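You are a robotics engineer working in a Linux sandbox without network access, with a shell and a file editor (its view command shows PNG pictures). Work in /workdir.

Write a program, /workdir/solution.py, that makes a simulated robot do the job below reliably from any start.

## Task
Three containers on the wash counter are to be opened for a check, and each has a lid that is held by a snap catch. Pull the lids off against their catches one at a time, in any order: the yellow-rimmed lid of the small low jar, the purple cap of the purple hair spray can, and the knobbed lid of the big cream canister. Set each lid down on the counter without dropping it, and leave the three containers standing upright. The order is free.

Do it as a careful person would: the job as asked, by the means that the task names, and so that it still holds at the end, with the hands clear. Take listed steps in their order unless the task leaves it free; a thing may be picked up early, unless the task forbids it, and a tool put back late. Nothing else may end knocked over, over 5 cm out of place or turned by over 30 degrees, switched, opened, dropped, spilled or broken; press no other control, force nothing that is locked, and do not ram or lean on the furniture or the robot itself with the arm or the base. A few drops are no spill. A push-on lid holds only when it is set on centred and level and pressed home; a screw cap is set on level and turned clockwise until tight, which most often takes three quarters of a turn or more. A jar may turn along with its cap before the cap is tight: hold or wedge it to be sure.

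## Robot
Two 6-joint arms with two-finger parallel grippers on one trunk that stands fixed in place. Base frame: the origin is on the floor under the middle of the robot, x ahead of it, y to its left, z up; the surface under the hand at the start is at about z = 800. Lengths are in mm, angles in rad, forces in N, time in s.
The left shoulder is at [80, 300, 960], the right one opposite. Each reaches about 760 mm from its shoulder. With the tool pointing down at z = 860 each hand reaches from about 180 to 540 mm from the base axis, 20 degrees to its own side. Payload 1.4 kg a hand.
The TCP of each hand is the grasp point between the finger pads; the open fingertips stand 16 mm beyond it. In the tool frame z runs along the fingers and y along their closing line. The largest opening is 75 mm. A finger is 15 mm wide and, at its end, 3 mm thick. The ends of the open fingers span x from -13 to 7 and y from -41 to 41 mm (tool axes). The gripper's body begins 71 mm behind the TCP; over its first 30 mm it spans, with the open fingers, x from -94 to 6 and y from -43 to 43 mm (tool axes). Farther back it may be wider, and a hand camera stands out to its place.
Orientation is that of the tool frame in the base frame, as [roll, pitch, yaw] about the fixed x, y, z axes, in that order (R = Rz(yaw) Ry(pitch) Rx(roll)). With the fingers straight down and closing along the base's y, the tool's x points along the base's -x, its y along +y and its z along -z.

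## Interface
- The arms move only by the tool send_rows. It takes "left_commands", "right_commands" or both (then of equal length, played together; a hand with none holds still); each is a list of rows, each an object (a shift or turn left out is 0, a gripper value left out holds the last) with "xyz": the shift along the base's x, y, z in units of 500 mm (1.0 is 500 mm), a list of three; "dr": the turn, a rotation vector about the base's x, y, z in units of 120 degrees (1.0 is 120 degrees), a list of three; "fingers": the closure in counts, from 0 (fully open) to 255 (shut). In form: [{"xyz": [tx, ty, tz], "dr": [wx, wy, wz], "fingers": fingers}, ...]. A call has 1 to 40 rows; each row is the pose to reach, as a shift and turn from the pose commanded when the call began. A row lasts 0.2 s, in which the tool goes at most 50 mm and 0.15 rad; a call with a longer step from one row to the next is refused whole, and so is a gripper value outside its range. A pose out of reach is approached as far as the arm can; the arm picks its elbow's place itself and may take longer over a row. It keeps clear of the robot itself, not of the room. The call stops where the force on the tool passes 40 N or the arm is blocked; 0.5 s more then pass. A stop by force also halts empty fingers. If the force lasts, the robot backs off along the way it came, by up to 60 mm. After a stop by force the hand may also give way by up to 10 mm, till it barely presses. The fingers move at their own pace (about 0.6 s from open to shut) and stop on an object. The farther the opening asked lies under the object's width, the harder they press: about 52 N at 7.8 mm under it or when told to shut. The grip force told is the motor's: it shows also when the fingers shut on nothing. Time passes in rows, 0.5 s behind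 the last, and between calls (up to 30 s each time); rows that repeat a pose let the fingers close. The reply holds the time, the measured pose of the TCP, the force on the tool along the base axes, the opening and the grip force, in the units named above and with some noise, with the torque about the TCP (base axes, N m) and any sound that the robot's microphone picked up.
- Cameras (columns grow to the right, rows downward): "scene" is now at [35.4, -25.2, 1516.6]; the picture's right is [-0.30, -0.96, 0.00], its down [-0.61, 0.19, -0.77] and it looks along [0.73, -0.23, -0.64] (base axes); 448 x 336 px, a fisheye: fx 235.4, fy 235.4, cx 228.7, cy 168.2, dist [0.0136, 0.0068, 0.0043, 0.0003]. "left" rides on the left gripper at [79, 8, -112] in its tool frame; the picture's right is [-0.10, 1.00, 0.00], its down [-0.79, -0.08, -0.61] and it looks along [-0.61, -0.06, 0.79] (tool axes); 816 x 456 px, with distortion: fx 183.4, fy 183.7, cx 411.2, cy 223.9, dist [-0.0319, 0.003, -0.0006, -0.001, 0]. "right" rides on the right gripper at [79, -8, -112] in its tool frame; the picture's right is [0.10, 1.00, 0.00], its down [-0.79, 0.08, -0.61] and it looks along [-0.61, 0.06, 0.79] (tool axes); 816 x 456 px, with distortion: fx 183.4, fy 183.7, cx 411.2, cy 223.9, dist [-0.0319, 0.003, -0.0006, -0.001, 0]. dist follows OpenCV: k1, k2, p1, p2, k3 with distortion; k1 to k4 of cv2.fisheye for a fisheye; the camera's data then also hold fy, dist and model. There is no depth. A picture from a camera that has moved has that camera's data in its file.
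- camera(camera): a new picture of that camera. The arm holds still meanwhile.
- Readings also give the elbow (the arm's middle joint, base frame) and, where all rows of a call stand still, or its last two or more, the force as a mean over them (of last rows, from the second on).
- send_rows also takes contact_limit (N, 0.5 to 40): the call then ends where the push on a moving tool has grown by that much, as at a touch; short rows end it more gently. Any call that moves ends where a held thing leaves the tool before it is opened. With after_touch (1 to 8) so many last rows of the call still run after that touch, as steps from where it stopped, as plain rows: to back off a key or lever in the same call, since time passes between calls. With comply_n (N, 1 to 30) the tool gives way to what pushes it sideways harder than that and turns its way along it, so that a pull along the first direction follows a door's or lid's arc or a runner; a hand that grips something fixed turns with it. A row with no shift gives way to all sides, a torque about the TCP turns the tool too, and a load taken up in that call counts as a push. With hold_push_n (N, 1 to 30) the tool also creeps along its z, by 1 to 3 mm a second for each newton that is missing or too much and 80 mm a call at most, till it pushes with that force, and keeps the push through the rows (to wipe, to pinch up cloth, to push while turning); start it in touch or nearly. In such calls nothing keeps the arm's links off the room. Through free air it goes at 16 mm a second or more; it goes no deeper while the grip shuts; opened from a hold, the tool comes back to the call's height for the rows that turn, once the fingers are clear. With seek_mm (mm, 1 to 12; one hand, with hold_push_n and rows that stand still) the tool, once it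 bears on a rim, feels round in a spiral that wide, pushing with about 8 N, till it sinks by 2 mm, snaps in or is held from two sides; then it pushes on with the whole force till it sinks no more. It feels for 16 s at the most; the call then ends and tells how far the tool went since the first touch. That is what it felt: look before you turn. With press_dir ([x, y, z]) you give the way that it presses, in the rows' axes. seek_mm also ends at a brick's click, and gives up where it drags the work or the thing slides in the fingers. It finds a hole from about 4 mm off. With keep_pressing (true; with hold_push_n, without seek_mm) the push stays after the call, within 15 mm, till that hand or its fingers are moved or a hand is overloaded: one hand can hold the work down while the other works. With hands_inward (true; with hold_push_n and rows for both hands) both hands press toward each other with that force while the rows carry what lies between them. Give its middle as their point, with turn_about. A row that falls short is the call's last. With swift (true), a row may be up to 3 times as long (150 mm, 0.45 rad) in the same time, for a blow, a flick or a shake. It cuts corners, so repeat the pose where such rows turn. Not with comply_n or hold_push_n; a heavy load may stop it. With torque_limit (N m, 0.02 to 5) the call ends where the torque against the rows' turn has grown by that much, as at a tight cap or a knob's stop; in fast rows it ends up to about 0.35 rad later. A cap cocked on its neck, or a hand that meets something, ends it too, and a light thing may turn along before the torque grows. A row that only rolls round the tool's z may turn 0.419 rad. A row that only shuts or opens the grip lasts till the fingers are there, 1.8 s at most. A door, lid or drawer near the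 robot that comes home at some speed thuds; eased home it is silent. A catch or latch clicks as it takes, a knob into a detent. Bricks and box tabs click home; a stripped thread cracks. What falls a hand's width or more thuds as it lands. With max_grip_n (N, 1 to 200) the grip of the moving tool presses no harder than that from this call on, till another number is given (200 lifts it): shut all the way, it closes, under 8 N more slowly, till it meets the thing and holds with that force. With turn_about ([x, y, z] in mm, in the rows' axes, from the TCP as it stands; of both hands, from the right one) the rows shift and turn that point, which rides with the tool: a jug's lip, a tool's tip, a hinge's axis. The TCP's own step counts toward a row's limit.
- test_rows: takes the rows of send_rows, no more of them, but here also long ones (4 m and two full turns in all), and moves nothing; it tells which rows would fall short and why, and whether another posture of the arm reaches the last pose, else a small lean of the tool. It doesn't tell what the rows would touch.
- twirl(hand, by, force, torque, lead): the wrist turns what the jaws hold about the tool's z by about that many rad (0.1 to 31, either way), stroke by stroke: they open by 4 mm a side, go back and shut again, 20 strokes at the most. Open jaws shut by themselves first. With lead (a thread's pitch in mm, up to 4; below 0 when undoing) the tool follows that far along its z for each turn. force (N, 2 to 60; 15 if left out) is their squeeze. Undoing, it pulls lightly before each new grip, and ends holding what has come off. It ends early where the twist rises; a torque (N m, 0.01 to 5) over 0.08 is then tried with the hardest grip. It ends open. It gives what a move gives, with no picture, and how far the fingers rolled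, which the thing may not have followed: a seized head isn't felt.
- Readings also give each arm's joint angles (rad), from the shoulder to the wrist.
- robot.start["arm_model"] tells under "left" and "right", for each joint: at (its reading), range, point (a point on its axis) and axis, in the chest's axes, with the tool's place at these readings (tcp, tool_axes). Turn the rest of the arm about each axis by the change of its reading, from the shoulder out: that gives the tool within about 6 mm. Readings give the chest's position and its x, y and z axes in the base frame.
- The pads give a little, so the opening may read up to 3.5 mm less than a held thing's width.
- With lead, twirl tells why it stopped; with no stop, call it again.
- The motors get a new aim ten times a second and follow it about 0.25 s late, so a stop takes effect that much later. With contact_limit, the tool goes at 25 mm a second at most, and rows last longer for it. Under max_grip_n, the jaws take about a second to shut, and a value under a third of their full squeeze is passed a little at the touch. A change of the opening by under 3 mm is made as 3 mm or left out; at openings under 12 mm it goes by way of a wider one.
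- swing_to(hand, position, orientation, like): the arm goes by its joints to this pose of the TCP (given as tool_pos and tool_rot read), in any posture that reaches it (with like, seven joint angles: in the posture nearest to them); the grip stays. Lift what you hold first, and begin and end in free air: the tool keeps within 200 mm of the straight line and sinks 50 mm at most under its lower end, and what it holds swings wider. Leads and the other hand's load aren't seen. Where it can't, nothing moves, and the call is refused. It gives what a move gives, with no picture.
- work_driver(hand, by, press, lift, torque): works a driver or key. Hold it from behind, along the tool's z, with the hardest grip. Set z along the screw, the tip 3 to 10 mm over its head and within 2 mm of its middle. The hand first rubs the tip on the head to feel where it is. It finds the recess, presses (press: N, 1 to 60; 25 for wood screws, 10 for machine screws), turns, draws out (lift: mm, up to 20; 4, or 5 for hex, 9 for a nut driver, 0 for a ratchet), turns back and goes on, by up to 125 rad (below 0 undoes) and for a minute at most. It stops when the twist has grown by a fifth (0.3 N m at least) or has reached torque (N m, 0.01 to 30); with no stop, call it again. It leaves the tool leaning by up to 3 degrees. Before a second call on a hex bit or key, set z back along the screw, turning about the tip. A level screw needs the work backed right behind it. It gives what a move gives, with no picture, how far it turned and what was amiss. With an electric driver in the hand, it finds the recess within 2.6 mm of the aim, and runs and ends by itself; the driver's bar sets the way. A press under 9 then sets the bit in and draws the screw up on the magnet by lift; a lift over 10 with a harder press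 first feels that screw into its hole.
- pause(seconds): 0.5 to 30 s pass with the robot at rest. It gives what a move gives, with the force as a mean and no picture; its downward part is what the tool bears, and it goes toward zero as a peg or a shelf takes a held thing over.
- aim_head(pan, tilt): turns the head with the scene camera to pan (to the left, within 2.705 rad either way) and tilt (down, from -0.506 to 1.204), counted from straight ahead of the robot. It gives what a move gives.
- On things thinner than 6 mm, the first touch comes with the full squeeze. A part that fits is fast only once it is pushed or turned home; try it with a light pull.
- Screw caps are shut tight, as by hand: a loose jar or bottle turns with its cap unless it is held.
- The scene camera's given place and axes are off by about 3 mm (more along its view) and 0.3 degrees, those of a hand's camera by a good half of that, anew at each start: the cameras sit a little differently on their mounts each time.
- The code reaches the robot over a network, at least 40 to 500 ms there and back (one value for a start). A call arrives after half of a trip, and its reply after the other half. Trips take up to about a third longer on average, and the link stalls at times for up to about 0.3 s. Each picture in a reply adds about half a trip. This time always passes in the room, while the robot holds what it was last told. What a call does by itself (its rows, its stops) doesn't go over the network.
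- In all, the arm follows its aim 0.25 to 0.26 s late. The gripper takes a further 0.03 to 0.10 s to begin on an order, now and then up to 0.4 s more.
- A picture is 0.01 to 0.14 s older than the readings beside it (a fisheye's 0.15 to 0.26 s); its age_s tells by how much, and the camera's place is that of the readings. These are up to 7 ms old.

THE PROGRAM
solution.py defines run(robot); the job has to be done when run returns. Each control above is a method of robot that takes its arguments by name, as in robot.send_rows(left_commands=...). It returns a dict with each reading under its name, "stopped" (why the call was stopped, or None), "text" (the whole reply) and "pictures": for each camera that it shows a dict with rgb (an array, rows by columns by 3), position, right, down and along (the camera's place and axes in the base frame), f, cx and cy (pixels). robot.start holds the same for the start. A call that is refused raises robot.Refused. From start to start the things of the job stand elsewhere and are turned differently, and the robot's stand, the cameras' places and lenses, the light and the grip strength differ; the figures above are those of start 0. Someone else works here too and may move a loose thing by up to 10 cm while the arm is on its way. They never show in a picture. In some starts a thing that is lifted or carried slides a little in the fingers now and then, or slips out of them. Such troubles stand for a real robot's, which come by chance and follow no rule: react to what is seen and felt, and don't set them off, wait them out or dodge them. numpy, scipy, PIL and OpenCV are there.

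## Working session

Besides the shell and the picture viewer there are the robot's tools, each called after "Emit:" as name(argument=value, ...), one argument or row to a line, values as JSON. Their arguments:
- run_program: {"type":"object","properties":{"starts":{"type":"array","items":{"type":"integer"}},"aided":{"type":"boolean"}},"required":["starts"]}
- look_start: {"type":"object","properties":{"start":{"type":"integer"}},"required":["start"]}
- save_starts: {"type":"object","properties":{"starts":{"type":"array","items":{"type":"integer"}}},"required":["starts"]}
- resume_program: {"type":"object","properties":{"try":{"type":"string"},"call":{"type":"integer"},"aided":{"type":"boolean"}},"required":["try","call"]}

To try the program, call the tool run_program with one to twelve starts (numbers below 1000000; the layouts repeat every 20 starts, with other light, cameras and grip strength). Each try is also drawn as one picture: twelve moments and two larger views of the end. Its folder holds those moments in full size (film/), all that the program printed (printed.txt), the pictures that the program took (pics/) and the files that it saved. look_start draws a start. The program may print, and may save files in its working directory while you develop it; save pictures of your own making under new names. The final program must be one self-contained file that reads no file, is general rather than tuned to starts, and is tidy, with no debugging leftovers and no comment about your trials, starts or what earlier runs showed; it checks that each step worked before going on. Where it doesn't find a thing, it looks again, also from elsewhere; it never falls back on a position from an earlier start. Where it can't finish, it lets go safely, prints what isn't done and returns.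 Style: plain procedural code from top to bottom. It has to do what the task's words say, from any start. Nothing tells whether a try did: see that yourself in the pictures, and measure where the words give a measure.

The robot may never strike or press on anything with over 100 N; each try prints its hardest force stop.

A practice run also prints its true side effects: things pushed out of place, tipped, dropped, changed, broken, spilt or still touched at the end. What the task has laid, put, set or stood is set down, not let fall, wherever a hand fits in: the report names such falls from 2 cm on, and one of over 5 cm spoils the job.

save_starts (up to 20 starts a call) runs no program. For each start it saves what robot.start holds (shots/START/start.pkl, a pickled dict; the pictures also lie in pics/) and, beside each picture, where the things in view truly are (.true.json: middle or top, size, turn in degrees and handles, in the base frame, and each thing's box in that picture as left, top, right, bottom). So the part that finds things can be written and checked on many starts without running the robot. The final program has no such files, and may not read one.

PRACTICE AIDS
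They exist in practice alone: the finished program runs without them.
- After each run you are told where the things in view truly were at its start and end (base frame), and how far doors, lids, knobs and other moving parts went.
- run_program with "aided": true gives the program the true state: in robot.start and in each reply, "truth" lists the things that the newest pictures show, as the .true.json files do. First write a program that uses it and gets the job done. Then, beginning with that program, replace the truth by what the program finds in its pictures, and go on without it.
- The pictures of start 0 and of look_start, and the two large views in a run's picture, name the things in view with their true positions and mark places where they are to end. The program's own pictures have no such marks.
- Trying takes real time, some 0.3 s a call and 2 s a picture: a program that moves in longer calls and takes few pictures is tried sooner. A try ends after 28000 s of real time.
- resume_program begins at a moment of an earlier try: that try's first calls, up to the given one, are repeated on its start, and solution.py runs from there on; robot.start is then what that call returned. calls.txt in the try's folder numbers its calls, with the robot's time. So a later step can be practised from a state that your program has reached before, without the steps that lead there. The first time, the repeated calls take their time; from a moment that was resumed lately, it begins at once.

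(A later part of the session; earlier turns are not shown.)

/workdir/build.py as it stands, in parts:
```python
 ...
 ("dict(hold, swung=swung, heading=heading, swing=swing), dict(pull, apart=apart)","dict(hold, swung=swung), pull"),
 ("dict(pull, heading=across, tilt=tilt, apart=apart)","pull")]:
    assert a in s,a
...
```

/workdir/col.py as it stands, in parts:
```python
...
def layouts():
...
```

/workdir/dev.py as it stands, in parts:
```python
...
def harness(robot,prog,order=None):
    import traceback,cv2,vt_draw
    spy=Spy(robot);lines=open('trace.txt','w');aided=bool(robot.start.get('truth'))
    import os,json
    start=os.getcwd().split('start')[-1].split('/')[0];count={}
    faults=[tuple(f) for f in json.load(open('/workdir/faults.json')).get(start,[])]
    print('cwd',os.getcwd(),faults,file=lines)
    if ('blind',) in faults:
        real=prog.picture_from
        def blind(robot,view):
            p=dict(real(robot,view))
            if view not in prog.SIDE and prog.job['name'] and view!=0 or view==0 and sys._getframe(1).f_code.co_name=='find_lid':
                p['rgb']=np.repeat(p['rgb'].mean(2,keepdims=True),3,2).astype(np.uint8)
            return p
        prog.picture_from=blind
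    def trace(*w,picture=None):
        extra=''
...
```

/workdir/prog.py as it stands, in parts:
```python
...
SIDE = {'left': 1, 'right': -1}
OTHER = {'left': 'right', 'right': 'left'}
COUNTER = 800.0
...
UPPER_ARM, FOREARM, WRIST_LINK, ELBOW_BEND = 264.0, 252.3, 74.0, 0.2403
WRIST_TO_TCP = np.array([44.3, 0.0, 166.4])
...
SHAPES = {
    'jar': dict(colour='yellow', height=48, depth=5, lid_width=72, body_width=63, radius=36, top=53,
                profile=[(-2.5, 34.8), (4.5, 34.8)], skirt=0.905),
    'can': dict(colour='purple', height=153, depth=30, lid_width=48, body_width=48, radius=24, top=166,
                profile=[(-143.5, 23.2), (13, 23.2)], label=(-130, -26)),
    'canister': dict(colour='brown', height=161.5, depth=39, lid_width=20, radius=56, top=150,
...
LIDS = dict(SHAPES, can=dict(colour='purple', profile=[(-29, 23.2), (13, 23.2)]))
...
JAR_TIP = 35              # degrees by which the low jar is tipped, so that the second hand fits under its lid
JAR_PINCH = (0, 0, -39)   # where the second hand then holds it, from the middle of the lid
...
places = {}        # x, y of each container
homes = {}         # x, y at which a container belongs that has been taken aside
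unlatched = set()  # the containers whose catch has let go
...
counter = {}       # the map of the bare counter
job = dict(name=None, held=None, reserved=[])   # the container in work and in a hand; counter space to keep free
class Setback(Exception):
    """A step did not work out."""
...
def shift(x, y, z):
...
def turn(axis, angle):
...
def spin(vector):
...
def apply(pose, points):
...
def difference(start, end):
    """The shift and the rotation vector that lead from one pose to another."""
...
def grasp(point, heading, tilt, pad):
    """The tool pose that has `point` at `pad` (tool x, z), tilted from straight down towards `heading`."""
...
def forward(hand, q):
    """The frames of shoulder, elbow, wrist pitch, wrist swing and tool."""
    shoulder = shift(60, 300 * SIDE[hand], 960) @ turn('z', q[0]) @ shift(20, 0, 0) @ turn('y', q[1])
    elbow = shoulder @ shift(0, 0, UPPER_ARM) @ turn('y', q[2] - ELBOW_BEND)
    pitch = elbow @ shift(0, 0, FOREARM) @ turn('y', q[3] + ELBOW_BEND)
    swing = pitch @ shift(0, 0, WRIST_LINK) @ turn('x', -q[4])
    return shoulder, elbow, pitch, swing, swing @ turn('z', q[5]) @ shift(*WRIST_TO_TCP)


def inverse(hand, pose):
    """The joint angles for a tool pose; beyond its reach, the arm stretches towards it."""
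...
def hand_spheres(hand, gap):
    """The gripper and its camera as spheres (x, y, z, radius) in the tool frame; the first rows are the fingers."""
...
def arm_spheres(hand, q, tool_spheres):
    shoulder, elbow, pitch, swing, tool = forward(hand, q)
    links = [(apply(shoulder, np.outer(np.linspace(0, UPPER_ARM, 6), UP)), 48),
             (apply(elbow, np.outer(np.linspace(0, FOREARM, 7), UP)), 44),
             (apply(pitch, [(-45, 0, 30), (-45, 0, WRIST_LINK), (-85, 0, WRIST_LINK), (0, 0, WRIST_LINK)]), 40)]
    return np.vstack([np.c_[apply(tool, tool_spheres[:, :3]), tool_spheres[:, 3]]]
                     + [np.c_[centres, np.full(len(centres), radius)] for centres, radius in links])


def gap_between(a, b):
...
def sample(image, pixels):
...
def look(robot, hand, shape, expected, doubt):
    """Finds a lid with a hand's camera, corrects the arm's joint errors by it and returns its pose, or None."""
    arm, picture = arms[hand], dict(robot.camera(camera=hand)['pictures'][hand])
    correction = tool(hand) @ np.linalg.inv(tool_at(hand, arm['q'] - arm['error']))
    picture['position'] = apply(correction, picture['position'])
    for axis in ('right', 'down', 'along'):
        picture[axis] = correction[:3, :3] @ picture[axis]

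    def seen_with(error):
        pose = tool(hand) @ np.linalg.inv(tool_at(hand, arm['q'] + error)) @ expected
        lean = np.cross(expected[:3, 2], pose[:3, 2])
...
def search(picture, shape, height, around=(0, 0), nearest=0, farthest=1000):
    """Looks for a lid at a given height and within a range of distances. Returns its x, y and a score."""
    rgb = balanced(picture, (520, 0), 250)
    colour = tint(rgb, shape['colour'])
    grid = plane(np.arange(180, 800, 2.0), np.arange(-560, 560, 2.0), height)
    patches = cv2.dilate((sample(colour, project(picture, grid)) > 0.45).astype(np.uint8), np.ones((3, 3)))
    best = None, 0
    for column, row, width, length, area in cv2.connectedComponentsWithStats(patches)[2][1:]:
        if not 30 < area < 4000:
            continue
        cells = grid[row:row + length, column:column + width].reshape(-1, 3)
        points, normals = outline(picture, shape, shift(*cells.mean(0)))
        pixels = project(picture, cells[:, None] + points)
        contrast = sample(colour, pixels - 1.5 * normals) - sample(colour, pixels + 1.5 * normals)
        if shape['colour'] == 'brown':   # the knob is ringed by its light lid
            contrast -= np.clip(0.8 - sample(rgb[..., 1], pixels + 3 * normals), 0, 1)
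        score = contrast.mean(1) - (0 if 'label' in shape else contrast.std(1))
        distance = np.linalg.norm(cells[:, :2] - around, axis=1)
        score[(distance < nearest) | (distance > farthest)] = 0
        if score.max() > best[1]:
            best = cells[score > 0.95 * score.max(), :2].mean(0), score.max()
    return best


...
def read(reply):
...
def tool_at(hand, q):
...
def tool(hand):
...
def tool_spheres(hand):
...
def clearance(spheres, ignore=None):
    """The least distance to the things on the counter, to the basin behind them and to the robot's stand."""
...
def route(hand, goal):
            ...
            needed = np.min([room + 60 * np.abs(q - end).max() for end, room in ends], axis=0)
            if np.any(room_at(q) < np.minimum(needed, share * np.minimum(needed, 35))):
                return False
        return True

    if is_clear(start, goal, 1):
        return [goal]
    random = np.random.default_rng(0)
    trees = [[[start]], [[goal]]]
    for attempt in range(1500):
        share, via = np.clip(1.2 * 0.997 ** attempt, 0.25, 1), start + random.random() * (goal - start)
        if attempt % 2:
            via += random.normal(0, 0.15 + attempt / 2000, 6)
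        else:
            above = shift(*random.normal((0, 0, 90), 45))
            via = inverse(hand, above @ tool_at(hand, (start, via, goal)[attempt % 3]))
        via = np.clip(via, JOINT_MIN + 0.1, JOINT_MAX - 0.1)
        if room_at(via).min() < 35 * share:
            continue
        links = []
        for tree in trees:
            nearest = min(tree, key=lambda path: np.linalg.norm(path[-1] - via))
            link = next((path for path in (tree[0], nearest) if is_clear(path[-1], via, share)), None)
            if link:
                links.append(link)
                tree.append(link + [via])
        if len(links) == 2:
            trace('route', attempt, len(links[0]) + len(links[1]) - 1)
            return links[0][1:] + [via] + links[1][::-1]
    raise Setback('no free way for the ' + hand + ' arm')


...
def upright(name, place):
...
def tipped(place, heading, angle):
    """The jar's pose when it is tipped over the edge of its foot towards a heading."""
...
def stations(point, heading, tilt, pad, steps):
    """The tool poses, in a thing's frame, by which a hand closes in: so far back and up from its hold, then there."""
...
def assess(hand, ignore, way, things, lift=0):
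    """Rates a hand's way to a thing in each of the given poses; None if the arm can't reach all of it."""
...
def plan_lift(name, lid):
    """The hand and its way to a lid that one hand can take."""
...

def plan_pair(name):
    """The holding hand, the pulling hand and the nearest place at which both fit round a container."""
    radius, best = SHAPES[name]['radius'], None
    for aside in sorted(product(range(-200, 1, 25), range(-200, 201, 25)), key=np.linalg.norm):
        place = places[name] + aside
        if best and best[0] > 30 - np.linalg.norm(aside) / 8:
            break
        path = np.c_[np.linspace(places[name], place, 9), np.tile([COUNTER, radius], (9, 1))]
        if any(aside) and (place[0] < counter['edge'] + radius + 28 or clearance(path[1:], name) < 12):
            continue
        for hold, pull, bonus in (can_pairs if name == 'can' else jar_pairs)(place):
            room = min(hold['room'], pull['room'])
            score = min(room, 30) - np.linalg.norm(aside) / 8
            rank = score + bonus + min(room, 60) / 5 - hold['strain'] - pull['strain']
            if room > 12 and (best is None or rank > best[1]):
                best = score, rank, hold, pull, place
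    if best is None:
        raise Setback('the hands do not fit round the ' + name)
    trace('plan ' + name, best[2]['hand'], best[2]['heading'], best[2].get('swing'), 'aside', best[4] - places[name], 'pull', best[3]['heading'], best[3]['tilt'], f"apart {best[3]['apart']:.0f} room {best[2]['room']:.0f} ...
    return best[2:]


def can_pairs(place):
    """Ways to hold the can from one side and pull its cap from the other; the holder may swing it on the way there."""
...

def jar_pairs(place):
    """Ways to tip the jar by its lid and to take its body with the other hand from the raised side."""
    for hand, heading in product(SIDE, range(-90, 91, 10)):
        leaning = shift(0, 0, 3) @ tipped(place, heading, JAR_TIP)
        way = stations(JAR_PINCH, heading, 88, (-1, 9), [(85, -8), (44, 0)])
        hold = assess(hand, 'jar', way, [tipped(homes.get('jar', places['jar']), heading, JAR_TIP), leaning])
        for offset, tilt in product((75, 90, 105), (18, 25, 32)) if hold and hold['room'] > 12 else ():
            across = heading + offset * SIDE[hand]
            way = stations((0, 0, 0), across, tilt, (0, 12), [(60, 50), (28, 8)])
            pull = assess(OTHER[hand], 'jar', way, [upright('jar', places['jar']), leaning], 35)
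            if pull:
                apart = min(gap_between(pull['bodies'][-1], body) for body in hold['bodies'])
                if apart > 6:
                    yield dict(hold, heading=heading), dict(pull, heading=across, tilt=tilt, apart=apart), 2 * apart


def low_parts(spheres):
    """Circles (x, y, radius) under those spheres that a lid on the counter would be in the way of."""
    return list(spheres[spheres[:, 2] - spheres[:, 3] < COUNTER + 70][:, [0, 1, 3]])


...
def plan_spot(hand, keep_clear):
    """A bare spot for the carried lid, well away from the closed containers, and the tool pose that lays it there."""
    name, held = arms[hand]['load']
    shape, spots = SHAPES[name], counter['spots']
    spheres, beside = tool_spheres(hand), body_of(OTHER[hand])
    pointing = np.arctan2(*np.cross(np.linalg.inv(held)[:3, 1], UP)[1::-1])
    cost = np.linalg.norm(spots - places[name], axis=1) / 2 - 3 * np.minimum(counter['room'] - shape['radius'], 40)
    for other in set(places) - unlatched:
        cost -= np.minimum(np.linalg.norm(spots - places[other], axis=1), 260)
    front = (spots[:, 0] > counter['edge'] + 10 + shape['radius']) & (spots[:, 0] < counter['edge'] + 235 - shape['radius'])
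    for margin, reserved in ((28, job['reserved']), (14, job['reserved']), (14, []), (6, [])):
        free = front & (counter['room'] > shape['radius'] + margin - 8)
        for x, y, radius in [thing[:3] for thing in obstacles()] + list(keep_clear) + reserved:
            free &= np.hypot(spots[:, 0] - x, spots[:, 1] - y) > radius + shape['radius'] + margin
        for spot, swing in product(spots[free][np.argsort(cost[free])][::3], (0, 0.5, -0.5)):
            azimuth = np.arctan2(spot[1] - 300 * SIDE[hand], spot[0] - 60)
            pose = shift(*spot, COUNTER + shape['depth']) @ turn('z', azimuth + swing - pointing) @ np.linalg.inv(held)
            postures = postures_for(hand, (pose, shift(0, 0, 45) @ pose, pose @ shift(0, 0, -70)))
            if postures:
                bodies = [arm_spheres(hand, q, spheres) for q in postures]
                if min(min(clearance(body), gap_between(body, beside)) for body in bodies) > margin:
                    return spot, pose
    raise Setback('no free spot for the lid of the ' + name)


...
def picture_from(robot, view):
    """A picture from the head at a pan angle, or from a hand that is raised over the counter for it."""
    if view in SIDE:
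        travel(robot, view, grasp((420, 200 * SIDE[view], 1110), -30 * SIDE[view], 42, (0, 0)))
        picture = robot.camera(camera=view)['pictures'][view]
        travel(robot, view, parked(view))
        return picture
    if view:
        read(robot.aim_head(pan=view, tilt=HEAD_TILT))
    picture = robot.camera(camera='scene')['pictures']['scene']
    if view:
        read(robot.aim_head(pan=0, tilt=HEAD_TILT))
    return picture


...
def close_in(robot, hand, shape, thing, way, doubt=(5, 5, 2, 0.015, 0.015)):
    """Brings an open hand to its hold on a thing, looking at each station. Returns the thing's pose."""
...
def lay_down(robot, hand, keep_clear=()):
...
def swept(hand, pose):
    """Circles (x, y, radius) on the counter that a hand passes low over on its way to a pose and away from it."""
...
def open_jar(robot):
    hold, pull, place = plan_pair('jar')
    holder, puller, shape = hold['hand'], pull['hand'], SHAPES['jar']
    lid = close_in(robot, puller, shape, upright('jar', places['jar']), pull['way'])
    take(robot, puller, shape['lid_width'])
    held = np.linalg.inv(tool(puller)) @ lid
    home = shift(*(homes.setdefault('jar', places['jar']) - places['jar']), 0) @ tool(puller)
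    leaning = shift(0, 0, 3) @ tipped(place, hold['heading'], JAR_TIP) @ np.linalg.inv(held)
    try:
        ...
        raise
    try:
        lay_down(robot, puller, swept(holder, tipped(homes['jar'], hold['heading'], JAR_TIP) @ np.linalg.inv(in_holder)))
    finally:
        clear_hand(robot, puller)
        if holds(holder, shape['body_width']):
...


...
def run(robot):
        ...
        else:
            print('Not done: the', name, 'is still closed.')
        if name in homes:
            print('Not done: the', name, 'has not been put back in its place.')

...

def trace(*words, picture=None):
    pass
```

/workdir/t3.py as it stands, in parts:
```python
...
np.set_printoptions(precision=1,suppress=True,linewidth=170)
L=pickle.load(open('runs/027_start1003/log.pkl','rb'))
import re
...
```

```bash
cd /workdir; python - <<'E'
s=open('p3.py').read()
s=s.replace("grasp((420, 200 * SIDE[view], 1110), -30 * SIDE[view], 42, (0, 0))","grasp((350, 220 * SIDE[view], 1030), -20 * SIDE[view], 15, (0, 0))")
open('p3.py','w').write(s)
s=open('p2.py').read()
s=s.replace("""        contrast = sample(colour, pixels - 1.5 * normals) - sample(colour, pixels + 1.5 * normals)
""","""        normals *= 5 * picture['f'] / np.linalg.norm(cells[0] - picture['position'])
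        contrast = sample(colour, pixels - normals) - sample(colour, pixels + normals)
""").replace("pixels + 3 * normals), 0, 1)","pixels + 2 * normals), 0, 1)")
open('p2.py','w').write(s)
s=open('dev.py').read()
a=s.index("        real=prog.picture_from");b=s.index("    def trace(")
s=s[:a]+"""        real=prog.search
        prog.search=lambda p,*a: (None,0) if p['model']=='fisheye' and prog.job['name'] else real(p,*a)
"""+s[b:]
open('dev.py','w').write(s)
E
cat p1.py p2.py p3.py > prog.py; cat sv.py; for r in runs/027_start5*; do echo $r $(grep -E "\] moved" $r/trace.txt | awk '{print $3 $4}' | tr '\n' ' '); grep "\] lid " $r/trace.txt | cut -d' ' -f2- | tr '\n' '|'; echo; done
```

```text
import re,glob,sys,numpy as np
from col import layouts
LY=layouts();st={'jar':[],'can':[],'canister':[]}
for f in sorted(sum((glob.glob(f'runs/{p}*/trace.txt') for p in sys.argv[1:]),[])):
    s=int(f.split('start')[1].split('/')[0]);L=LY[s%20]
    for l in open(f):
        m=re.match(r'\[(\d+)\] survey (\w+) \[(.*)\] ([\d.]+)',l)
        if m:
            n=m[2];p=np.array(m[3].split(),float);d=np.linalg.norm(p-L[{'canister':'tin'}.get(n,n)]);st[n].append((d,float(m[4]),f[5:17],m[1]))
for n,v in st.items():
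    d=np.array([x[0] for x in v]);sc=np.array([x[1] for x in v]);ok=sc>0.35
    print(n,len(v),'accepted',ok.sum(),'dist pct',np.percentile(d[ok],[50,90,100]).round(1),'score pct',np.percentile(sc[ok],[0,5,50]).round(2))
    print('   worst',[(round(x[0]),)+x[1:] for x in sorted(v,reverse=True,key=lambda x:x[1]) if x[0]>10][:6])
runs/027_start5000 canister0 canister0 can0 canister0
lid jar 0 5 [531.6 366.8] 0.46 [510. 380.] |lid can 0 30 [424.  45.] 0.46 [405.  45.] |lid canister 0 39 [ 435. -219.] 0.81 [ 425. -220.] |
runs/027_start5001 can1 can2 can0 canister0
lid jar 0 5 [ 502.7 -240.7] 0.55 [ 495. -245.] |lid can 0 30 [503. -17.] 0.4 [495. -20.] |lid canister 0 39 [ 603. -435.] 0.7 [ 595. -440.] |
runs/027_start5002 can2 canister0 canister0 can1 canister0
lid jar 0 5 [345.  23.] 0.63 [345.  25.] |lid can 0 30 [462. 256.] 0.51 [460. 250.] |lid canister 0 39 [ 441.6 -353.2] 0.7 [ 425. -355.] |
runs/027_start5003 canister1 canister1 can1 canister1 canister1
lid jar 0 5 [409. 105.] 0.59 [405. 110.] |lid can 0 30 [407. 294.] 0.43 [390. 300.] |lid canister 0 39 [ 426.7 -164.7] 0.72 [ 420. -170.] |
runs/027_start5004 canister1 canister1 can0 canister0 canister1
lid jar 0 5 [454.  288.5] 0.63 [465. 280.] |lid can 0 30 [324. -16.] 0.36 [330. -20.] |lid canister 0 39 [ 364. -228.] 0.8 [ 365. -225.] |
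runs/027_start5005 canister1 canister1 can0 canister1 canister1
lid jar 0 5 [507.6 474.8] 0.6 [510. 465.] |lid can 0 30 [368.  50.] 0.42 [365.  40.] |lid canister 0 39 [ 443. -193.] 0.93 [ 440. -195.] |
runs/027_start5006 can1 canister1 canister1 can0 canister1 canister1
lid jar 0 5 [452.   9.] 0.59 [450.  10.] |lid can 0 30 [506. 230.] 0.52 [485. 235.] |lid canister 0 39 [ 479. -254.] 0.84 [ 470. -255.] |
runs/027_start5007 can0 can1 can1 canister0 canister3
lid jar 0 5 [ 499. -193.] 0.53 [ 495. -195.] |lid can 0 30 [491. -50.] 0.44 [480. -50.] |lid canister 0 39 [ 605.3 -382.7] 0.7 [ 605. -380.] |
runs/027_start5008 can0 can1 can0 canister0 canister1
lid jar 0 5 [ 395. -145.] 0.65 [ 395. -150.] |lid can 0 30 [413.  45.] 0.5 [405.  40.] |lid canister 0 39 [ 430.7 -287.3] 0.7 [ 425. -285.] |
runs/027_start5009 canister1 canister1 can0 canister1 canister1
lid jar 0 5 [348.  98.] 0.68 [345. 100.] |lid can 0 30 [461. 340.] 0.49 [450. 340.] |lid canister 0 39 [ 374. -127.] 0.78 [ 370. -130.] |
runs/027_start5010 canister0 canister0 can0 canister0
lid jar 0 5 [406.  323.5] 0.55 [400. 330.] |lid can 0 30 [402.  45.] 0.4 [390.  55.] |lid canister 0 39 [ 429. -220.] 0.72 [ 420. -215.] |
```

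```bash
cd /workdir; cat > t5.py <<'E'
import pickle,numpy as np,prog,glob,re,sys
from prog import *
np.set_printoptions(precision=2,suppress=True,linewidth=170)
src=open('prog.py').read()
data=[]
for r in sorted(glob.glob('runs/027_start5*')+glob.glob('runs/025_*')):
    L=pickle.load(open(r+'/log.pkl','rb'))
    for l in open(r+'/trace.txt'):
        m=re.match(r'\[(\d+)\] lid (\w+) 0 (\d+) \[(.*?)\] ([\d.]+) \[',l)
        if m: data.append((r[5:],m[2],int(m[3]),np.array(m[4].split(),float),L[int(m[1])][2]['pictures']['scene']))
    data.append((r[5:],'first',0,None,[x for x in L if x[0]=='camera'][0][2]['pictures']['scene']))
for w in (5,6.5,8):
    ns={};exec(src.replace("normals *= 5 *",f"normals *= {w} *"),ns)
    for n in SHAPES:
        T=[];F=[]
        for r,name,h,p,pic in data:
            if name==n:
                T.append(ns['search'](pic,LIDS[n],COUNTER+h,p,0,25)[1]);F.append(ns['search'](pic,LIDS[n],COUNTER+h,p,45,1000)[1])
        S=[];G=[]
        for r,name,h,p,pic in data:
            if name=='first':
                p,s=ns['search'](pic,SHAPES[n],COUNTER+SHAPES[n]['height']);S.append(s);G.append(ns['search'](pic,SHAPES[n],COUNTER+SHAPES[n]['height'],p,45,1000)[1])
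        print(w,n,len(T),'laid true',np.percentile(T,[0,50]),'false',np.percentile(F,[50,100]),'| closed true',np.percentile(S,[0,50]),'false',np.percentile(G,[50,100]),flush=True)
E
python t5.py
```

```text
5 jar 23 laid true [0.43 0.59] false [0. 0.] | closed true [0.5  0.62] false [0. 0.]
5 can 23 laid true [0.38 0.47] false [0.03 0.15] | closed true [0.49 0.56] false [0.1  0.14]
5 canister 23 laid true [0.62 0.75] false [0.24 0.28] | closed true [0.23 0.75] false [0.24 0.31]
6.5 jar 23 laid true [0.48 0.66] false [0. 0.] | closed true [0.56 0.68] false [0.   0.03]
6.5 can 23 laid true [0.47 0.57] false [0.04 0.21] | closed true [0.57 0.64] false [0.12 0.17]
6.5 canister 23 laid true [0.72 0.84] false [0.29 0.35] | closed true [0.31 0.85] false [0.29 0.42]
8 jar 23 laid true [0.47 0.65] false [0. 0.] | closed true [0.56 0.68] false [0.   0.05]
8 can 23 laid true [0.54 0.64] false [0.07 0.28] | closed true [0.61 0.67] false [0.13 0.22]
8 canister 23 laid true [0.77 0.88] false [0.34 0.41] | closed true [0.35 0.89] false [0.33 0.52]
```

```bash
cd /workdir; python - <<'E'
s=open('p2.py').read()
s=s.replace("normals *= 5 * picture","normals *= 6.5 * picture").replace("""        if shape['colour'] == 'brown':   # the knob is ringed by its light lid
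            contrast -= np.clip(0.8 - sample(rgb[..., 1], pixels + 2 * normals), 0, 1)""","""        if shape['colour'] == 'brown':   # unlike other brown things, the knob is ringed by its light lid
            contrast -= 0.18 + np.clip(0.8 - sample(rgb[..., 1], pixels + 1.6 * normals), 0, 1)""")
open('p2.py','w').write(s)
E
cat p1.py p2.py p3.py > prog.py; sed -i 's/for w in (5,6.5,8)/for w in (6.5,)/' t5.py; python t5.py; cat > t6.py <<'E'
import pickle,numpy as np,glob
from prog import *
from col import layouts
LY=layouts();E={n:[] for n in SHAPES}
for r in sorted(glob.glob('runs/027_start5*')+glob.glob('runs/025_*')):
    L=pickle.load(open(r+'/log.pkl','rb'));s=int(r.split('start')[1])
    pic=[x for x in L if x[0]=='camera'][1][2]['pictures']['scene']
    for n in SHAPES:
        p,sc=search(pic,SHAPES[n],COUNTER+SHAPES[n]['height']);E[n].append([*(p-LY[s%20][{'canister':'tin'}.get(n,n)]),sc])
for n in E: e=np.array(E[n]);print(n,e.mean(0).round(2),e.std(0).round(2),np.abs(e).max(0).round(2),e[:,2].min().round(2))
E
python t6.py
```

```text
6.5 jar 23 laid true [0.48 0.66] false [0. 0.] | closed true [0.56 0.68] false [0.   0.03]
6.5 can 23 laid true [0.47 0.57] false [0.04 0.21] | closed true [0.57 0.64] false [0.12 0.17]
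6.5 canister 23 laid true [0.54 0.66] false [0.11 0.17] | closed true [0.13 0.67] false [0.11 0.25]
jar [4.2 1.5 0.7] [4.1 2.7 0.1] [12.   7.   0.8] 0.58
can [-1.6  0.3  0.7] [3.8 2.8 0. ] [7.6 5.  0.7] 0.57
canister [2.9 1.7 0.7] [3.7 3.  0.1] [9.7 7.3 0.8] 0.51
```

```bash
cd /workdir; python - <<'E'
s=open('p2.py').read()
s=s.replace("""    trees = [[[start]], [[goal]]]
    for attempt in range(1500):
""","""    trees, found = [[[start]], [[goal]]], []
    for attempt in range(1500):
        if found and attempt > 100:
            break
""")
s=s.replace("""            trace('route', attempt, len(links[0]) + len(links[1]) - 1)
            return links[0][1:] + [via] + links[1][::-1]
    raise Setback('no free way for the ' + hand + ' arm')
""","""            found.append(links[0] + [via] + links[1][::-1])
    if not found:
        raise Setback('no free way for the ' + hand + ' arm')
    best = min(found, key=lambda path: np.linalg.norm(np.diff(path, axis=0) * [1, 1, 1, 0.5, 0.5, 0.3], axis=1).sum())
    trace('route', attempt, len(found), [tool_at(hand, q)[:3, 3].round().tolist() for q in best])
    return best[1:]
""")
s=s.replace("""    front = (spots[:, 0] > counter['edge'] + 10 + shape['radius']) & (spots[:, 0] < counter['edge'] + 235 - shape['radius'])
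""","""    front = np.abs(spots[:, 0] - counter['edge'] - 122) < 112 - shape['radius']
""")
open('p2.py','w').write(s)
s=open('p1.py').read()
s=s.replace("""    \"\"\"The frames of shoulder, elbow, wrist pitch, wrist swing and tool.\"\"\"""","""    \"\"\"The frames of shoulder, elbow, wrist and tool.\"\"\"""")
s=s.replace("""    swing = pitch @ shift(0, 0, WRIST_LINK) @ turn('x', -q[4])
    return shoulder, elbow, pitch, swing, swing @ turn('z', q[5]) @ shift(*WRIST_TO_TCP)
""","""    flange = wrist @ shift(0, 0, WRIST_LINK) @ turn('x', -q[4]) @ turn('z', q[5])
    return shoulder, elbow, wrist, flange @ shift(*WRIST_TO_TCP)
""").replace("    pitch = elbow @ shift(0, 0, FOREARM)","    wrist = elbow @ shift(0, 0, FOREARM)")
s=s.replace("shoulder, elbow, pitch, swing, tool = forward(hand, q)","shoulder, elbow, wrist, tcp = forward(hand, q)").replace("(apply(pitch, [(-45","(apply(wrist, [(-45").replace("np.c_[apply(tool, tool_spheres[:, :3])","np.c_[apply(tcp, tool_spheres[:, :3])")
open('p1.py','w').write(s)
s=open('p3.py').read()
s=s.replace("""        if name in homes:
            print""","""        if name in homes and np.linalg.norm(places[name] - homes[name]) > 35:
            print""")
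s=s.replace("""    try:
        lay_down(robot, puller, swept(holder, tipped(homes['jar'], hold['heading'], JAR_TIP) @ np.linalg.inv(in_holder)))
""","""    way_home = swept(holder, tipped(homes['jar'], hold['heading'], JAR_TIP) @ np.linalg.inv(in_holder))
    try:
        lay_down(robot, puller, way_home)
""")
open('p3.py','w').write(s)
E
cat p1.py p2.py p3.py > prog.py; python build.py; grep -n "forward(" *.py | grep -v -e prog.py -e final.py -e "^p[123]" | head
```

```text
1065 lines
body.py:8:    print([f[:3,3] for f in forward(h,arms[h]['q'])]); print([l for l in r['text'].split('\n') if 'reach' in l], len(L[int(i)][1].get(h+'_commands',[])))
body2.py:14:                cam=b[n0-1,:3];fr=forward(h,q)
cal2.py:9:        q=inverse(o['h'],o['P']);fr=forward(o['h'],q)
cal2.py:13:        Tt=forward(o['h'],q+d)[-1]
cal3.py:8:    k=keys.index((o['s'],o['h']));i=names.index(o['name']);q=inverse(o['h'],o['P']);fr=forward(o['h'],q)
cal3.py:9:    loc=np.linalg.inv(o['P'])@o['F'];f=lambda q:(lambda F:np.r_[F[:3,3],np.degrees(F[:2,2])])(forward(o['h'],q)[-1]@loc)
core.py:57:def forward(hand, q):
core.py:101:    shoulder, elbow, pitch, swing, tool = forward(hand, q)
motion.py:24:    return forward(hand, q)[-1]
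```

Emit:
run_program(
  starts=[1003],
)

```text
start 1003: the program ran to its end; ended at 312 s after 208 calls; force stops 0; side effects: none; picture: runs/028_start1003/film.png
truly, at the start (base frame, mm): body butter jar middle [450.0, 0.0, 825.0], turned -90.0 degrees; hair spray can middle [470.0, 256.0, 877.0], turned 45.0 degrees; canister middle [557.0, -142.0, 869.0], turned -91.0 degrees; lid middle [470.0, 256.0, 944.0], turned 45.0 degrees; lid middle [554.0, -140.0, 945.0], turned -91.0 degrees; top right vanity drawer middle [550.0, -454.0, 678.0], slid to 0.0 (shut 0.0, open 465.0); lid middle [450.0, 0.0, 848.0], turned -90.0 degrees; top left vanity drawer middle [550.0, 460.0, 678.0], slid to 0.0 (shut 0.0, open 465.0); second right vanity drawer middle [550.0, -454.0, 547.0], slid to 0.0 (shut 0.0, open 465.0); cleaning cloth middle [785.0, -382.0, 815.0], its own corners [[728.0, -374.0, 822.0], [812.0, -396.0, 834.0], [846.0, -313.0, 804.0], [765.0, -307.0, 813.0]], 41% lying open; towel middle [697.0, -15.0, 841.0], its own corners [[591.0, 167.0, 806.0], [584.0, -192.0, 814.0], [806.0, -195.0, 834.0], [806.0, 170.0, 832.0]], 45% lying open; second left vanity drawer middle [550.0, 460.0, 547.0], slid to 0.0 (shut 0.0, open 465.0)
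truly, at the end (base frame, mm): body butter jar middle [453.0, -6.0, 825.0], turned -93.0 degrees; hair spray can middle [467.0, 255.0, 877.0], turned 45.0 degrees; canister middle [556.0, -141.0, 869.0], turned -91.0 degrees; lid middle [403.0, 324.0, 821.0], turned 145.0 degrees; lid middle [498.0, -292.0, 822.0], turned -109.0 degrees; lid middle [390.0, 107.0, 805.0], turned -53.0 degrees; top right vanity drawer middle [550.0, -454.0, 678.0], slid to 0.0 (shut 0.0, open 465.0); top left vanity drawer middle [550.0, 460.0, 678.0], slid to 0.0 (shut 0.0, open 465.0)
truly, parts that move: top right vanity drawer slides from 0 (shut) to 465 (open) mm: 0 at the start, 0 to 0 on the way, 0 at the end; top left vanity drawer slides from 0 (shut) to 465 (open) mm: 0 at the start, 0 to 0 on the way, 0 at the end; second right vanity drawer slides from 0 (shut) to 465 (open) mm: 0 at the start, 0 to 0 on the way, 0 at the end; second left vanity drawer slides from 0 (shut) to 465 (open) mm: 0 at the start, 0 to 0 on the way, 0 at the end; pop-up plug slides from 0 (shut) to 11 (open) mm: -0 at the start, -0 to -0 on the way, -0 at the end
The lid of the jar is off and lies on the counter.
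The lid of the can is off and lies on the counter.
The lid of the canister is off and lies on the counter.
```

```bash
cd /workdir; cat pt.py; cat > pm.py <<'E'
import sys,time,numpy as np,prog
from prog import *
from col import layouts
np.set_printoptions(precision=0,suppress=True)
LY=layouts();rng=np.random.default_rng(int(sys.argv[1]));N=int(sys.argv[2]);bad=0
for k in range(N):
    s=rng.integers(20);L=LY[s]
    while True:
        places.update(jar=np.array(L['jar'],float),can=np.array(L['can'],float),canister=np.array(L['tin'],float))
        counter['edge']=L['jar'][0]-122
        n=list(SHAPES)[rng.integers(3)];a=rng.random()*6.283;d=rng.uniform(40,100)*np.array([np.cos(a),np.sin(a)])
        places[n]=places[n]+d;r=SHAPES[n]['radius']
        if places[n][0]-r>counter['edge']+5 and places[n][0]+r<L['jar'][0]+165 and all(np.linalg.norm(places[n]-places[m])>r+SHAPES[m]['radius']+10 for m in SHAPES if m!=n): break
    unlatched.clear();out=[]
    for m in SHAPES:
        try:
            plan_lift(m,upright(m,places[m])) if m=='canister' else plan_pair(m)
        except Setback: out.append(m)
        unlatched.add(m)
    if out: bad+=1;print(s,n,d,'FAIL',out,{m:places[m] for m in SHAPES},flush=True)
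print(bad,'of',N)
E
(timeout 550 python pm.py 1 50 > pm1.txt &  timeout 550 python pm.py 2 50 > pm2.txt; wait); cat pm1.txt pm2.txt
```

```text
import prog,dev,time,sys,pickle,glob
from prog import *
from col import layouts
prog.trace=lambda *a,**k: print(*a,end=' | ')
for s,L in enumerate(layouts()):
    places.update(jar=L['jar'],can=L['can'],canister=L['tin']);counter['edge']=L['jar'][0]-138;print(s,end=' ')
    t=time.time()
    try: r=plan_pair(sys.argv[1])
    except Setback as e: print('FAIL',e,end=' ')
    print(round(time.time()-t,1))
16 canister [-25.  61.] FAIL ['jar'] {'jar': array([450., -50.]), 'can': array([478., 264.]), 'canister': array([ 529., -129.])}
5 canister [-61.  39.] FAIL ['jar'] {'jar': array([450.,  50.]), 'can': array([496., 202.]), 'canister': array([493., -51.])}
1 jar [  2. -72.] FAIL ['jar'] {'jar': array([ 552., -222.]), 'can': array([601.,  91.]), 'canister': array([ 654., -290.])}
18 jar [ 81. -20.] FAIL ['jar'] {'jar': array([ 481., -170.]), 'can': array([445., -22.]), 'canister': array([ 504., -290.])}
16 jar [ 38. -60.] FAIL ['jar'] {'jar': array([ 488., -110.]), 'can': array([478., 264.]), 'canister': array([ 554., -190.])}
6 canister [-67.  35.] FAIL ['jar'] {'jar': array([ 500., -100.]), 'can': array([580., 184.]), 'canister': array([ 537., -205.])}
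17 jar [  7. -82.] FAIL ['jar'] {'jar': array([507., -82.]), 'can': array([551., 224.]), 'canister': array([ 604., -140.])}
7 of 50
14 can [-32. -57.] FAIL ['jar'] {'jar': array([ 350., -100.]), 'can': array([391., -31.]), 'canister': array([ 454., -240.])}
19 jar [ 61. -31.] FAIL ['jar'] {'jar': array([461., -31.]), 'can': array([432., 123.]), 'canister': array([ 504., -140.])}
1 jar [ 23. -40.] FAIL ['jar'] {'jar': array([ 573., -190.]), 'can': array([601.,  91.]), 'canister': array([ 654., -290.])}
8 jar [89. 25.] FAIL ['jar'] {'jar': array([539., -25.]), 'can': array([520.,  67.]), 'canister': array([ 554., -190.])}
19 can [-12. -50.] FAIL ['jar'] {'jar': array([400.,   0.]), 'can': array([420.,  73.]), 'canister': array([ 504., -140.])}
13 canister [-57.  47.] FAIL ['jar'] {'jar': array([500., -50.]), 'can': array([526., 202.]), 'canister': array([ 547., -143.])}
6 of 50
```

```bash
cd /workdir; cat > pm3.py <<'E'
import sys,re,time,numpy as np
src=open('prog.py').read()
from col import layouts
LY=layouts();cases=[]
for l in open('pm1.txt').readlines()+open('pm2.txt').readlines():
    if 'FAIL' in l: cases.append((int(l.split()[0]),eval(l[l.index('{'):].replace('array','np.array'))))
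V={'room5':lambda s:s.replace("if room > 12 and","if room > 4 and").replace("hold['room'] > 12","hold['room'] > 4").replace("clearance(path[1:], name) < 12","clearance(path[1:], name) < 5"),
'nohome':lambda s:s.replace("[tipped(homes.get('jar', places['jar']), heading, JAR_TIP), leaning]","[leaning]"),
'home30':lambda s:s.replace("[tipped(homes.get('jar', places['jar']), heading, JAR_TIP), leaning]","[tipped(places['jar']+(place-places['jar'])*min(1,30/(1e-9+np.linalg.norm(place-places['jar']))), heading, JAR_TIP), leaning]"),
'nostart':lambda s:s.replace("[upright('jar', places['jar']), leaning], 35","[leaning], 35"),
}
for key in sys.argv[1:]:
    s=src
    for k in key.split('+'): s2=V[k](s);assert s2!=s;s=s2
    ns={};exec(s,ns);res=[]
    for st,P in cases:
        ns['places'].update(P);ns['counter']['edge']=LY[st]['jar'][0]-122
        try: h,p,pl=ns['plan_pair']('jar');res.append(f"{min(h['room'],p['room']):.0f}")
        except ns['Setback']: res.append('-')
    print(key,res,flush=True)
E
(timeout 560 python pm3.py room5 nohome > a1.txt & timeout 560 python pm3.py home30 nostart > a2.txt; wait); cat a1.txt a2.txt
```

```text
room5 ['5', '8', '-', '10', '-', '9', '11', '9', '12', '-', '9', '5', '-']
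nohome ['21', '-', '18', '20', '13', '-', '21', '14', '15', '25', '24', '-', '12']
home30 ['21', '-', '-', '-', '13', '-', '21', '14', '14', '24', '12', '-', '12']
nostart ['31', '28', '20', '20', '34', '34', '30', '30', '23', '18', '25', '29', '29']
```

```bash
cd /workdir; python - <<'E'
s=open('p2.py').read()
s=s.replace("""def plan_pair(name):
    \"\"\"The holding hand, the pulling hand and the nearest place at which both fit round a container.\"\"\"
""","""def plan_pair(name, cramped=False):
    \"\"\"The holding hand, the pulling hand and the nearest place at which both fit round a container.\"\"\"
""")
s=s.replace("(can_pairs if name == 'can' else jar_pairs)(place):","can_pairs(place) if name == 'can' else jar_pairs(place, cramped):")
s=s.replace("""    if best is None:
        raise Setback('the hands do not fit""","""    if best is None and name == 'jar' and not cramped:
        return plan_pair(name, cramped=True)
    if best is None:
        raise Setback('the hands do not fit""")
a=s.index("def jar_pairs(");b=s.index("def low_parts")
s=s[:a]+'''def jar_pairs(place, cramped):
    """Ways to tip the jar by its lid and to take its body with the other hand from the raised side.

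    In a cramped place the lid is taken from another side, and the jar is swung as it is moved out.
    """
    swings = (25, -25, 50, -50) if cramped else (0,)
    for hand, heading in product(SIDE, range(-90, 91, 10)):
        leaning = shift(0, 0, 3) @ tipped(place, heading, JAR_TIP)
        way = stations(JAR_PINCH, heading, 88, (-1, 9), [(85, -8), (44, 0)])
        hold = assess(hand, 'jar', way, [tipped(homes.get('jar', places['jar']), heading, JAR_TIP), leaning])
        for offset, tilt, swing in product((75, 90, 105), (18, 25, 32), swings) if hold and hold['room'] > 12 else ():
            across, swung = heading + offset * SIDE[hand], turn('z', np.radians(swing))
            way = stations((0, 0, 0), across, tilt, (0, 12), [(60, 50), (28, 8)])
            pull = assess(OTHER[hand], 'jar', way, [upright('jar', places['jar']) @ swung, leaning], 35)
            if pull:
                apart = min(gap_between(pull['bodies'][-1], body) for body in hold['bodies'])
                if apart > 6:
                    yield dict(hold, heading=heading), dict(pull, swung=swung, heading=across, tilt=tilt, apart=apart), 2 * apart - abs(swing) / 2


'''+s[b:]
s=s.replace("best[2].get('swing'),","best[2].get('swing'), 'swung' in best[3] and np.degrees(np.arcsin(best[3]['swung'][1, 0])).round(),")
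open('p2.py','w').write(s)
s=open('p3.py').read()
s=s.replace("close_in(robot, puller, shape, upright('jar', places['jar']), pull['way'])","close_in(robot, puller, shape, upright('jar', places['jar']) @ pull['swung'], pull['way'])")
open('p3.py','w').write(s)
s=open('build.py').read()
s=s.replace('''("dict(pull, heading=across, tilt=tilt, apart=apart)","pull")''','''("dict(pull, swung=swung, heading=across, tilt=tilt, apart=apart)","dict(pull, swung=swung)")''')
open('build.py','w').write(s)
E
cat p1.py p2.py p3.py > prog.py; python build.py
cat > pm4.py <<'E'
import sys,re,time,numpy as np,prog
from prog import *
from col import layouts
LY=layouts();cases=[]
prog.trace=lambda *a,**k: print(*a,end=' | ')
for l in open(sys.argv[1]):
    if 'FAIL' in l:
        st,P=int(l.split()[0]),eval(l[l.index('{'):].replace('array','np.array'));places.update(P);counter['edge']=LY[st]['jar'][0]-122;t=time.time()
        try:
            h,p,pl=plan_pair('jar');hand=p['hand']
            a=upright('jar',places['jar'])@p['swung']@p['way'][-1];b=shift(0,0,13)@tipped(pl,h['heading'],JAR_TIP)@p['way'][-1];a=shift(0,0,14)@a
            sh,tu=difference(a,b);rooms=[]
            for s in np.linspace(0,1,7):
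                T=spin(s*tu)@a;T[:3,3]=a[:3,3]+s*sh;rooms.append(round(clearance(arm_spheres(hand,inverse(hand,T),hand_spheres(hand,72)),'jar')))
            print(rooms,end=' ')
        except Setback: print('FAIL',end=' ')
        print(round(time.time()-t),flush=True)
E
(timeout 560 python pm4.py pm1.txt > a1.txt & timeout 560 python pm4.py pm2.txt > a2.txt; wait); cat a1.txt a2.txt
```

```text
1071 lines
plan jar left -90 None -25.0 aside [-50.   0.] pull -15 32 apart 9 room 14 17 | [22, 21, 21, 21, 22, 24, 29] 16
FAIL 6
FAIL 4
plan jar left -40 None -25.0 aside [-100.   75.] pull 35 25 apart 10 room 20 20 | [20, 25, 28, 33, 38, 41, 40] 5
FAIL 18
FAIL 14
plan jar left -80 None -25.0 aside [-25. -25.] pull -5 32 apart 9 room 14 13 | [26, 19, 15, 14, 14, 16, 19] 16
FAIL 5
plan jar left -40 None -25.0 aside [-100.   75.] pull 50 25 apart 12 room 23 15 | [15, 20, 25, 31, 37, 38, 35] 7
FAIL 5
plan jar right 40 None 25.0 aside [-125. -100.] pull -35 32 apart 9 room 25 17 | [17, 25, 32, 41, 42, 40, 38] 6
FAIL 11
FAIL 9
```

```bash
cd /workdir; cat > pm5.py <<'E'
import sys,re,time,numpy as np,prog
from prog import *
from col import layouts
LY=layouts()
for l in open('pm1.txt').readlines()+open('pm2.txt').readlines():
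    if 'FAIL' in l:
        st,P=int(l.split()[0]),eval(l[l.index('{'):].replace('array','np.array'));places.update(P);counter['edge']=LY[st]['jar'][0]-122
        print(st,places['jar'],(places['canister']-places['jar']),(places['can']-places['jar']))
        for hand in SIDE:
            out=[]
            for hd in range(-120,121,15):
                r=[assess(hand,'jar',stations((0,0,0),hd,t,(0,12),[(60,50),(28,8)]),[upright('jar',places['jar'])],35) for t in (18,25,32)]
                r=[x['room'] for x in r if x]
                if r and max(r)>8: out.append(f'{hd}:{max(r):.0f}')
            o2=[]
            for hd in range(-90,91,10):
                x=assess(hand,'jar',stations(JAR_PINCH,hd,88,(-1,9),[(85,-8),(44,0)]),[tipped(places['jar'],hd,JAR_TIP)])
                if x and x['room']>12:o2.append(hd)
            print('   ',hand,'pull',' '.join(out),'| hold',o2[:1],o2[-1:])
E
python pm5.py
```

```text
16 [450. -50.] [ 79. -79.] [ 28. 314.]
    left pull -60:10 -45:21 -30:10 | hold [-90] [0]
    right pull -45:21 -30:10 45:10 | hold [-40] [0]
5 [450.  50.] [  43. -101.] [ 46. 152.]
    left pull -75:13 -60:14 | hold [-70] [-30]
    right pull  | hold [-30] [-30]
1 [ 552. -222.] [102. -68.] [ 49. 313.]
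    left pull  | hold [] []
    right pull -60:14 -45:22 -30:28 -15:18 0:11 15:9 30:12 45:18 60:20 75:14 | hold [-60] [60]
18 [ 481. -170.] [  23. -120.] [-36. 148.]
    left pull  | hold [-40] [-10]
    right pull -60:10 -45:10 -30:8 -15:11 0:18 15:20 30:13 | hold [-30] [30]
16 [ 488. -110.] [ 66. -80.] [-10. 374.]
    left pull  | hold [-80] [-20]
    right pull -45:9 | hold [-50] [-20]
6 [ 500. -100.] [  37. -105.] [ 80. 284.]
    left pull  | hold [-90] [-30]
    right pull 15:9 | hold [-50] [-30]
17 [507. -82.] [ 97. -58.] [ 44. 306.]
    left pull -45:12 -30:21 | hold [-80] [20]
    right pull -45:12 -30:21 -15:10 45:8 60:11 | hold [-40] [20]
14 [ 350. -100.] [ 104. -140.] [41. 69.]
    left pull -30:10 | hold [] []
    right pull -30:10 45:14 60:22 75:12 | hold [60] [80]
19 [461. -31.] [  43. -109.] [-29. 154.]
    left pull -45:10 0:8 15:14 | hold [-40] [20]
    right pull 0:8 15:14 30:14 | hold [-20] [30]
1 [ 573. -190.] [  81. -100.] [ 28. 281.]
    left pull  | hold [] []
    right pull -45:32 -30:22 -15:16 0:15 15:18 30:25 45:26 60:18 | hold [-60] [60]
8 [539. -25.] [  15. -165.] [-19.  92.]
    left pull -15:14 | hold [-10] [20]
    right pull -15:14 0:22 15:24 30:19 45:13 60:9 | hold [-10] [50]
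19 [400.   0.] [ 104. -140.] [20. 73.]
    left pull  | hold [] []
    right pull 60:9 75:18 90:9 | hold [40] [80]
13 [500. -50.] [ 47. -93.] [ 26. 252.]
    left pull -60:11 | hold [-80] [-30]
    right pull  | hold [-40] [-30]
```

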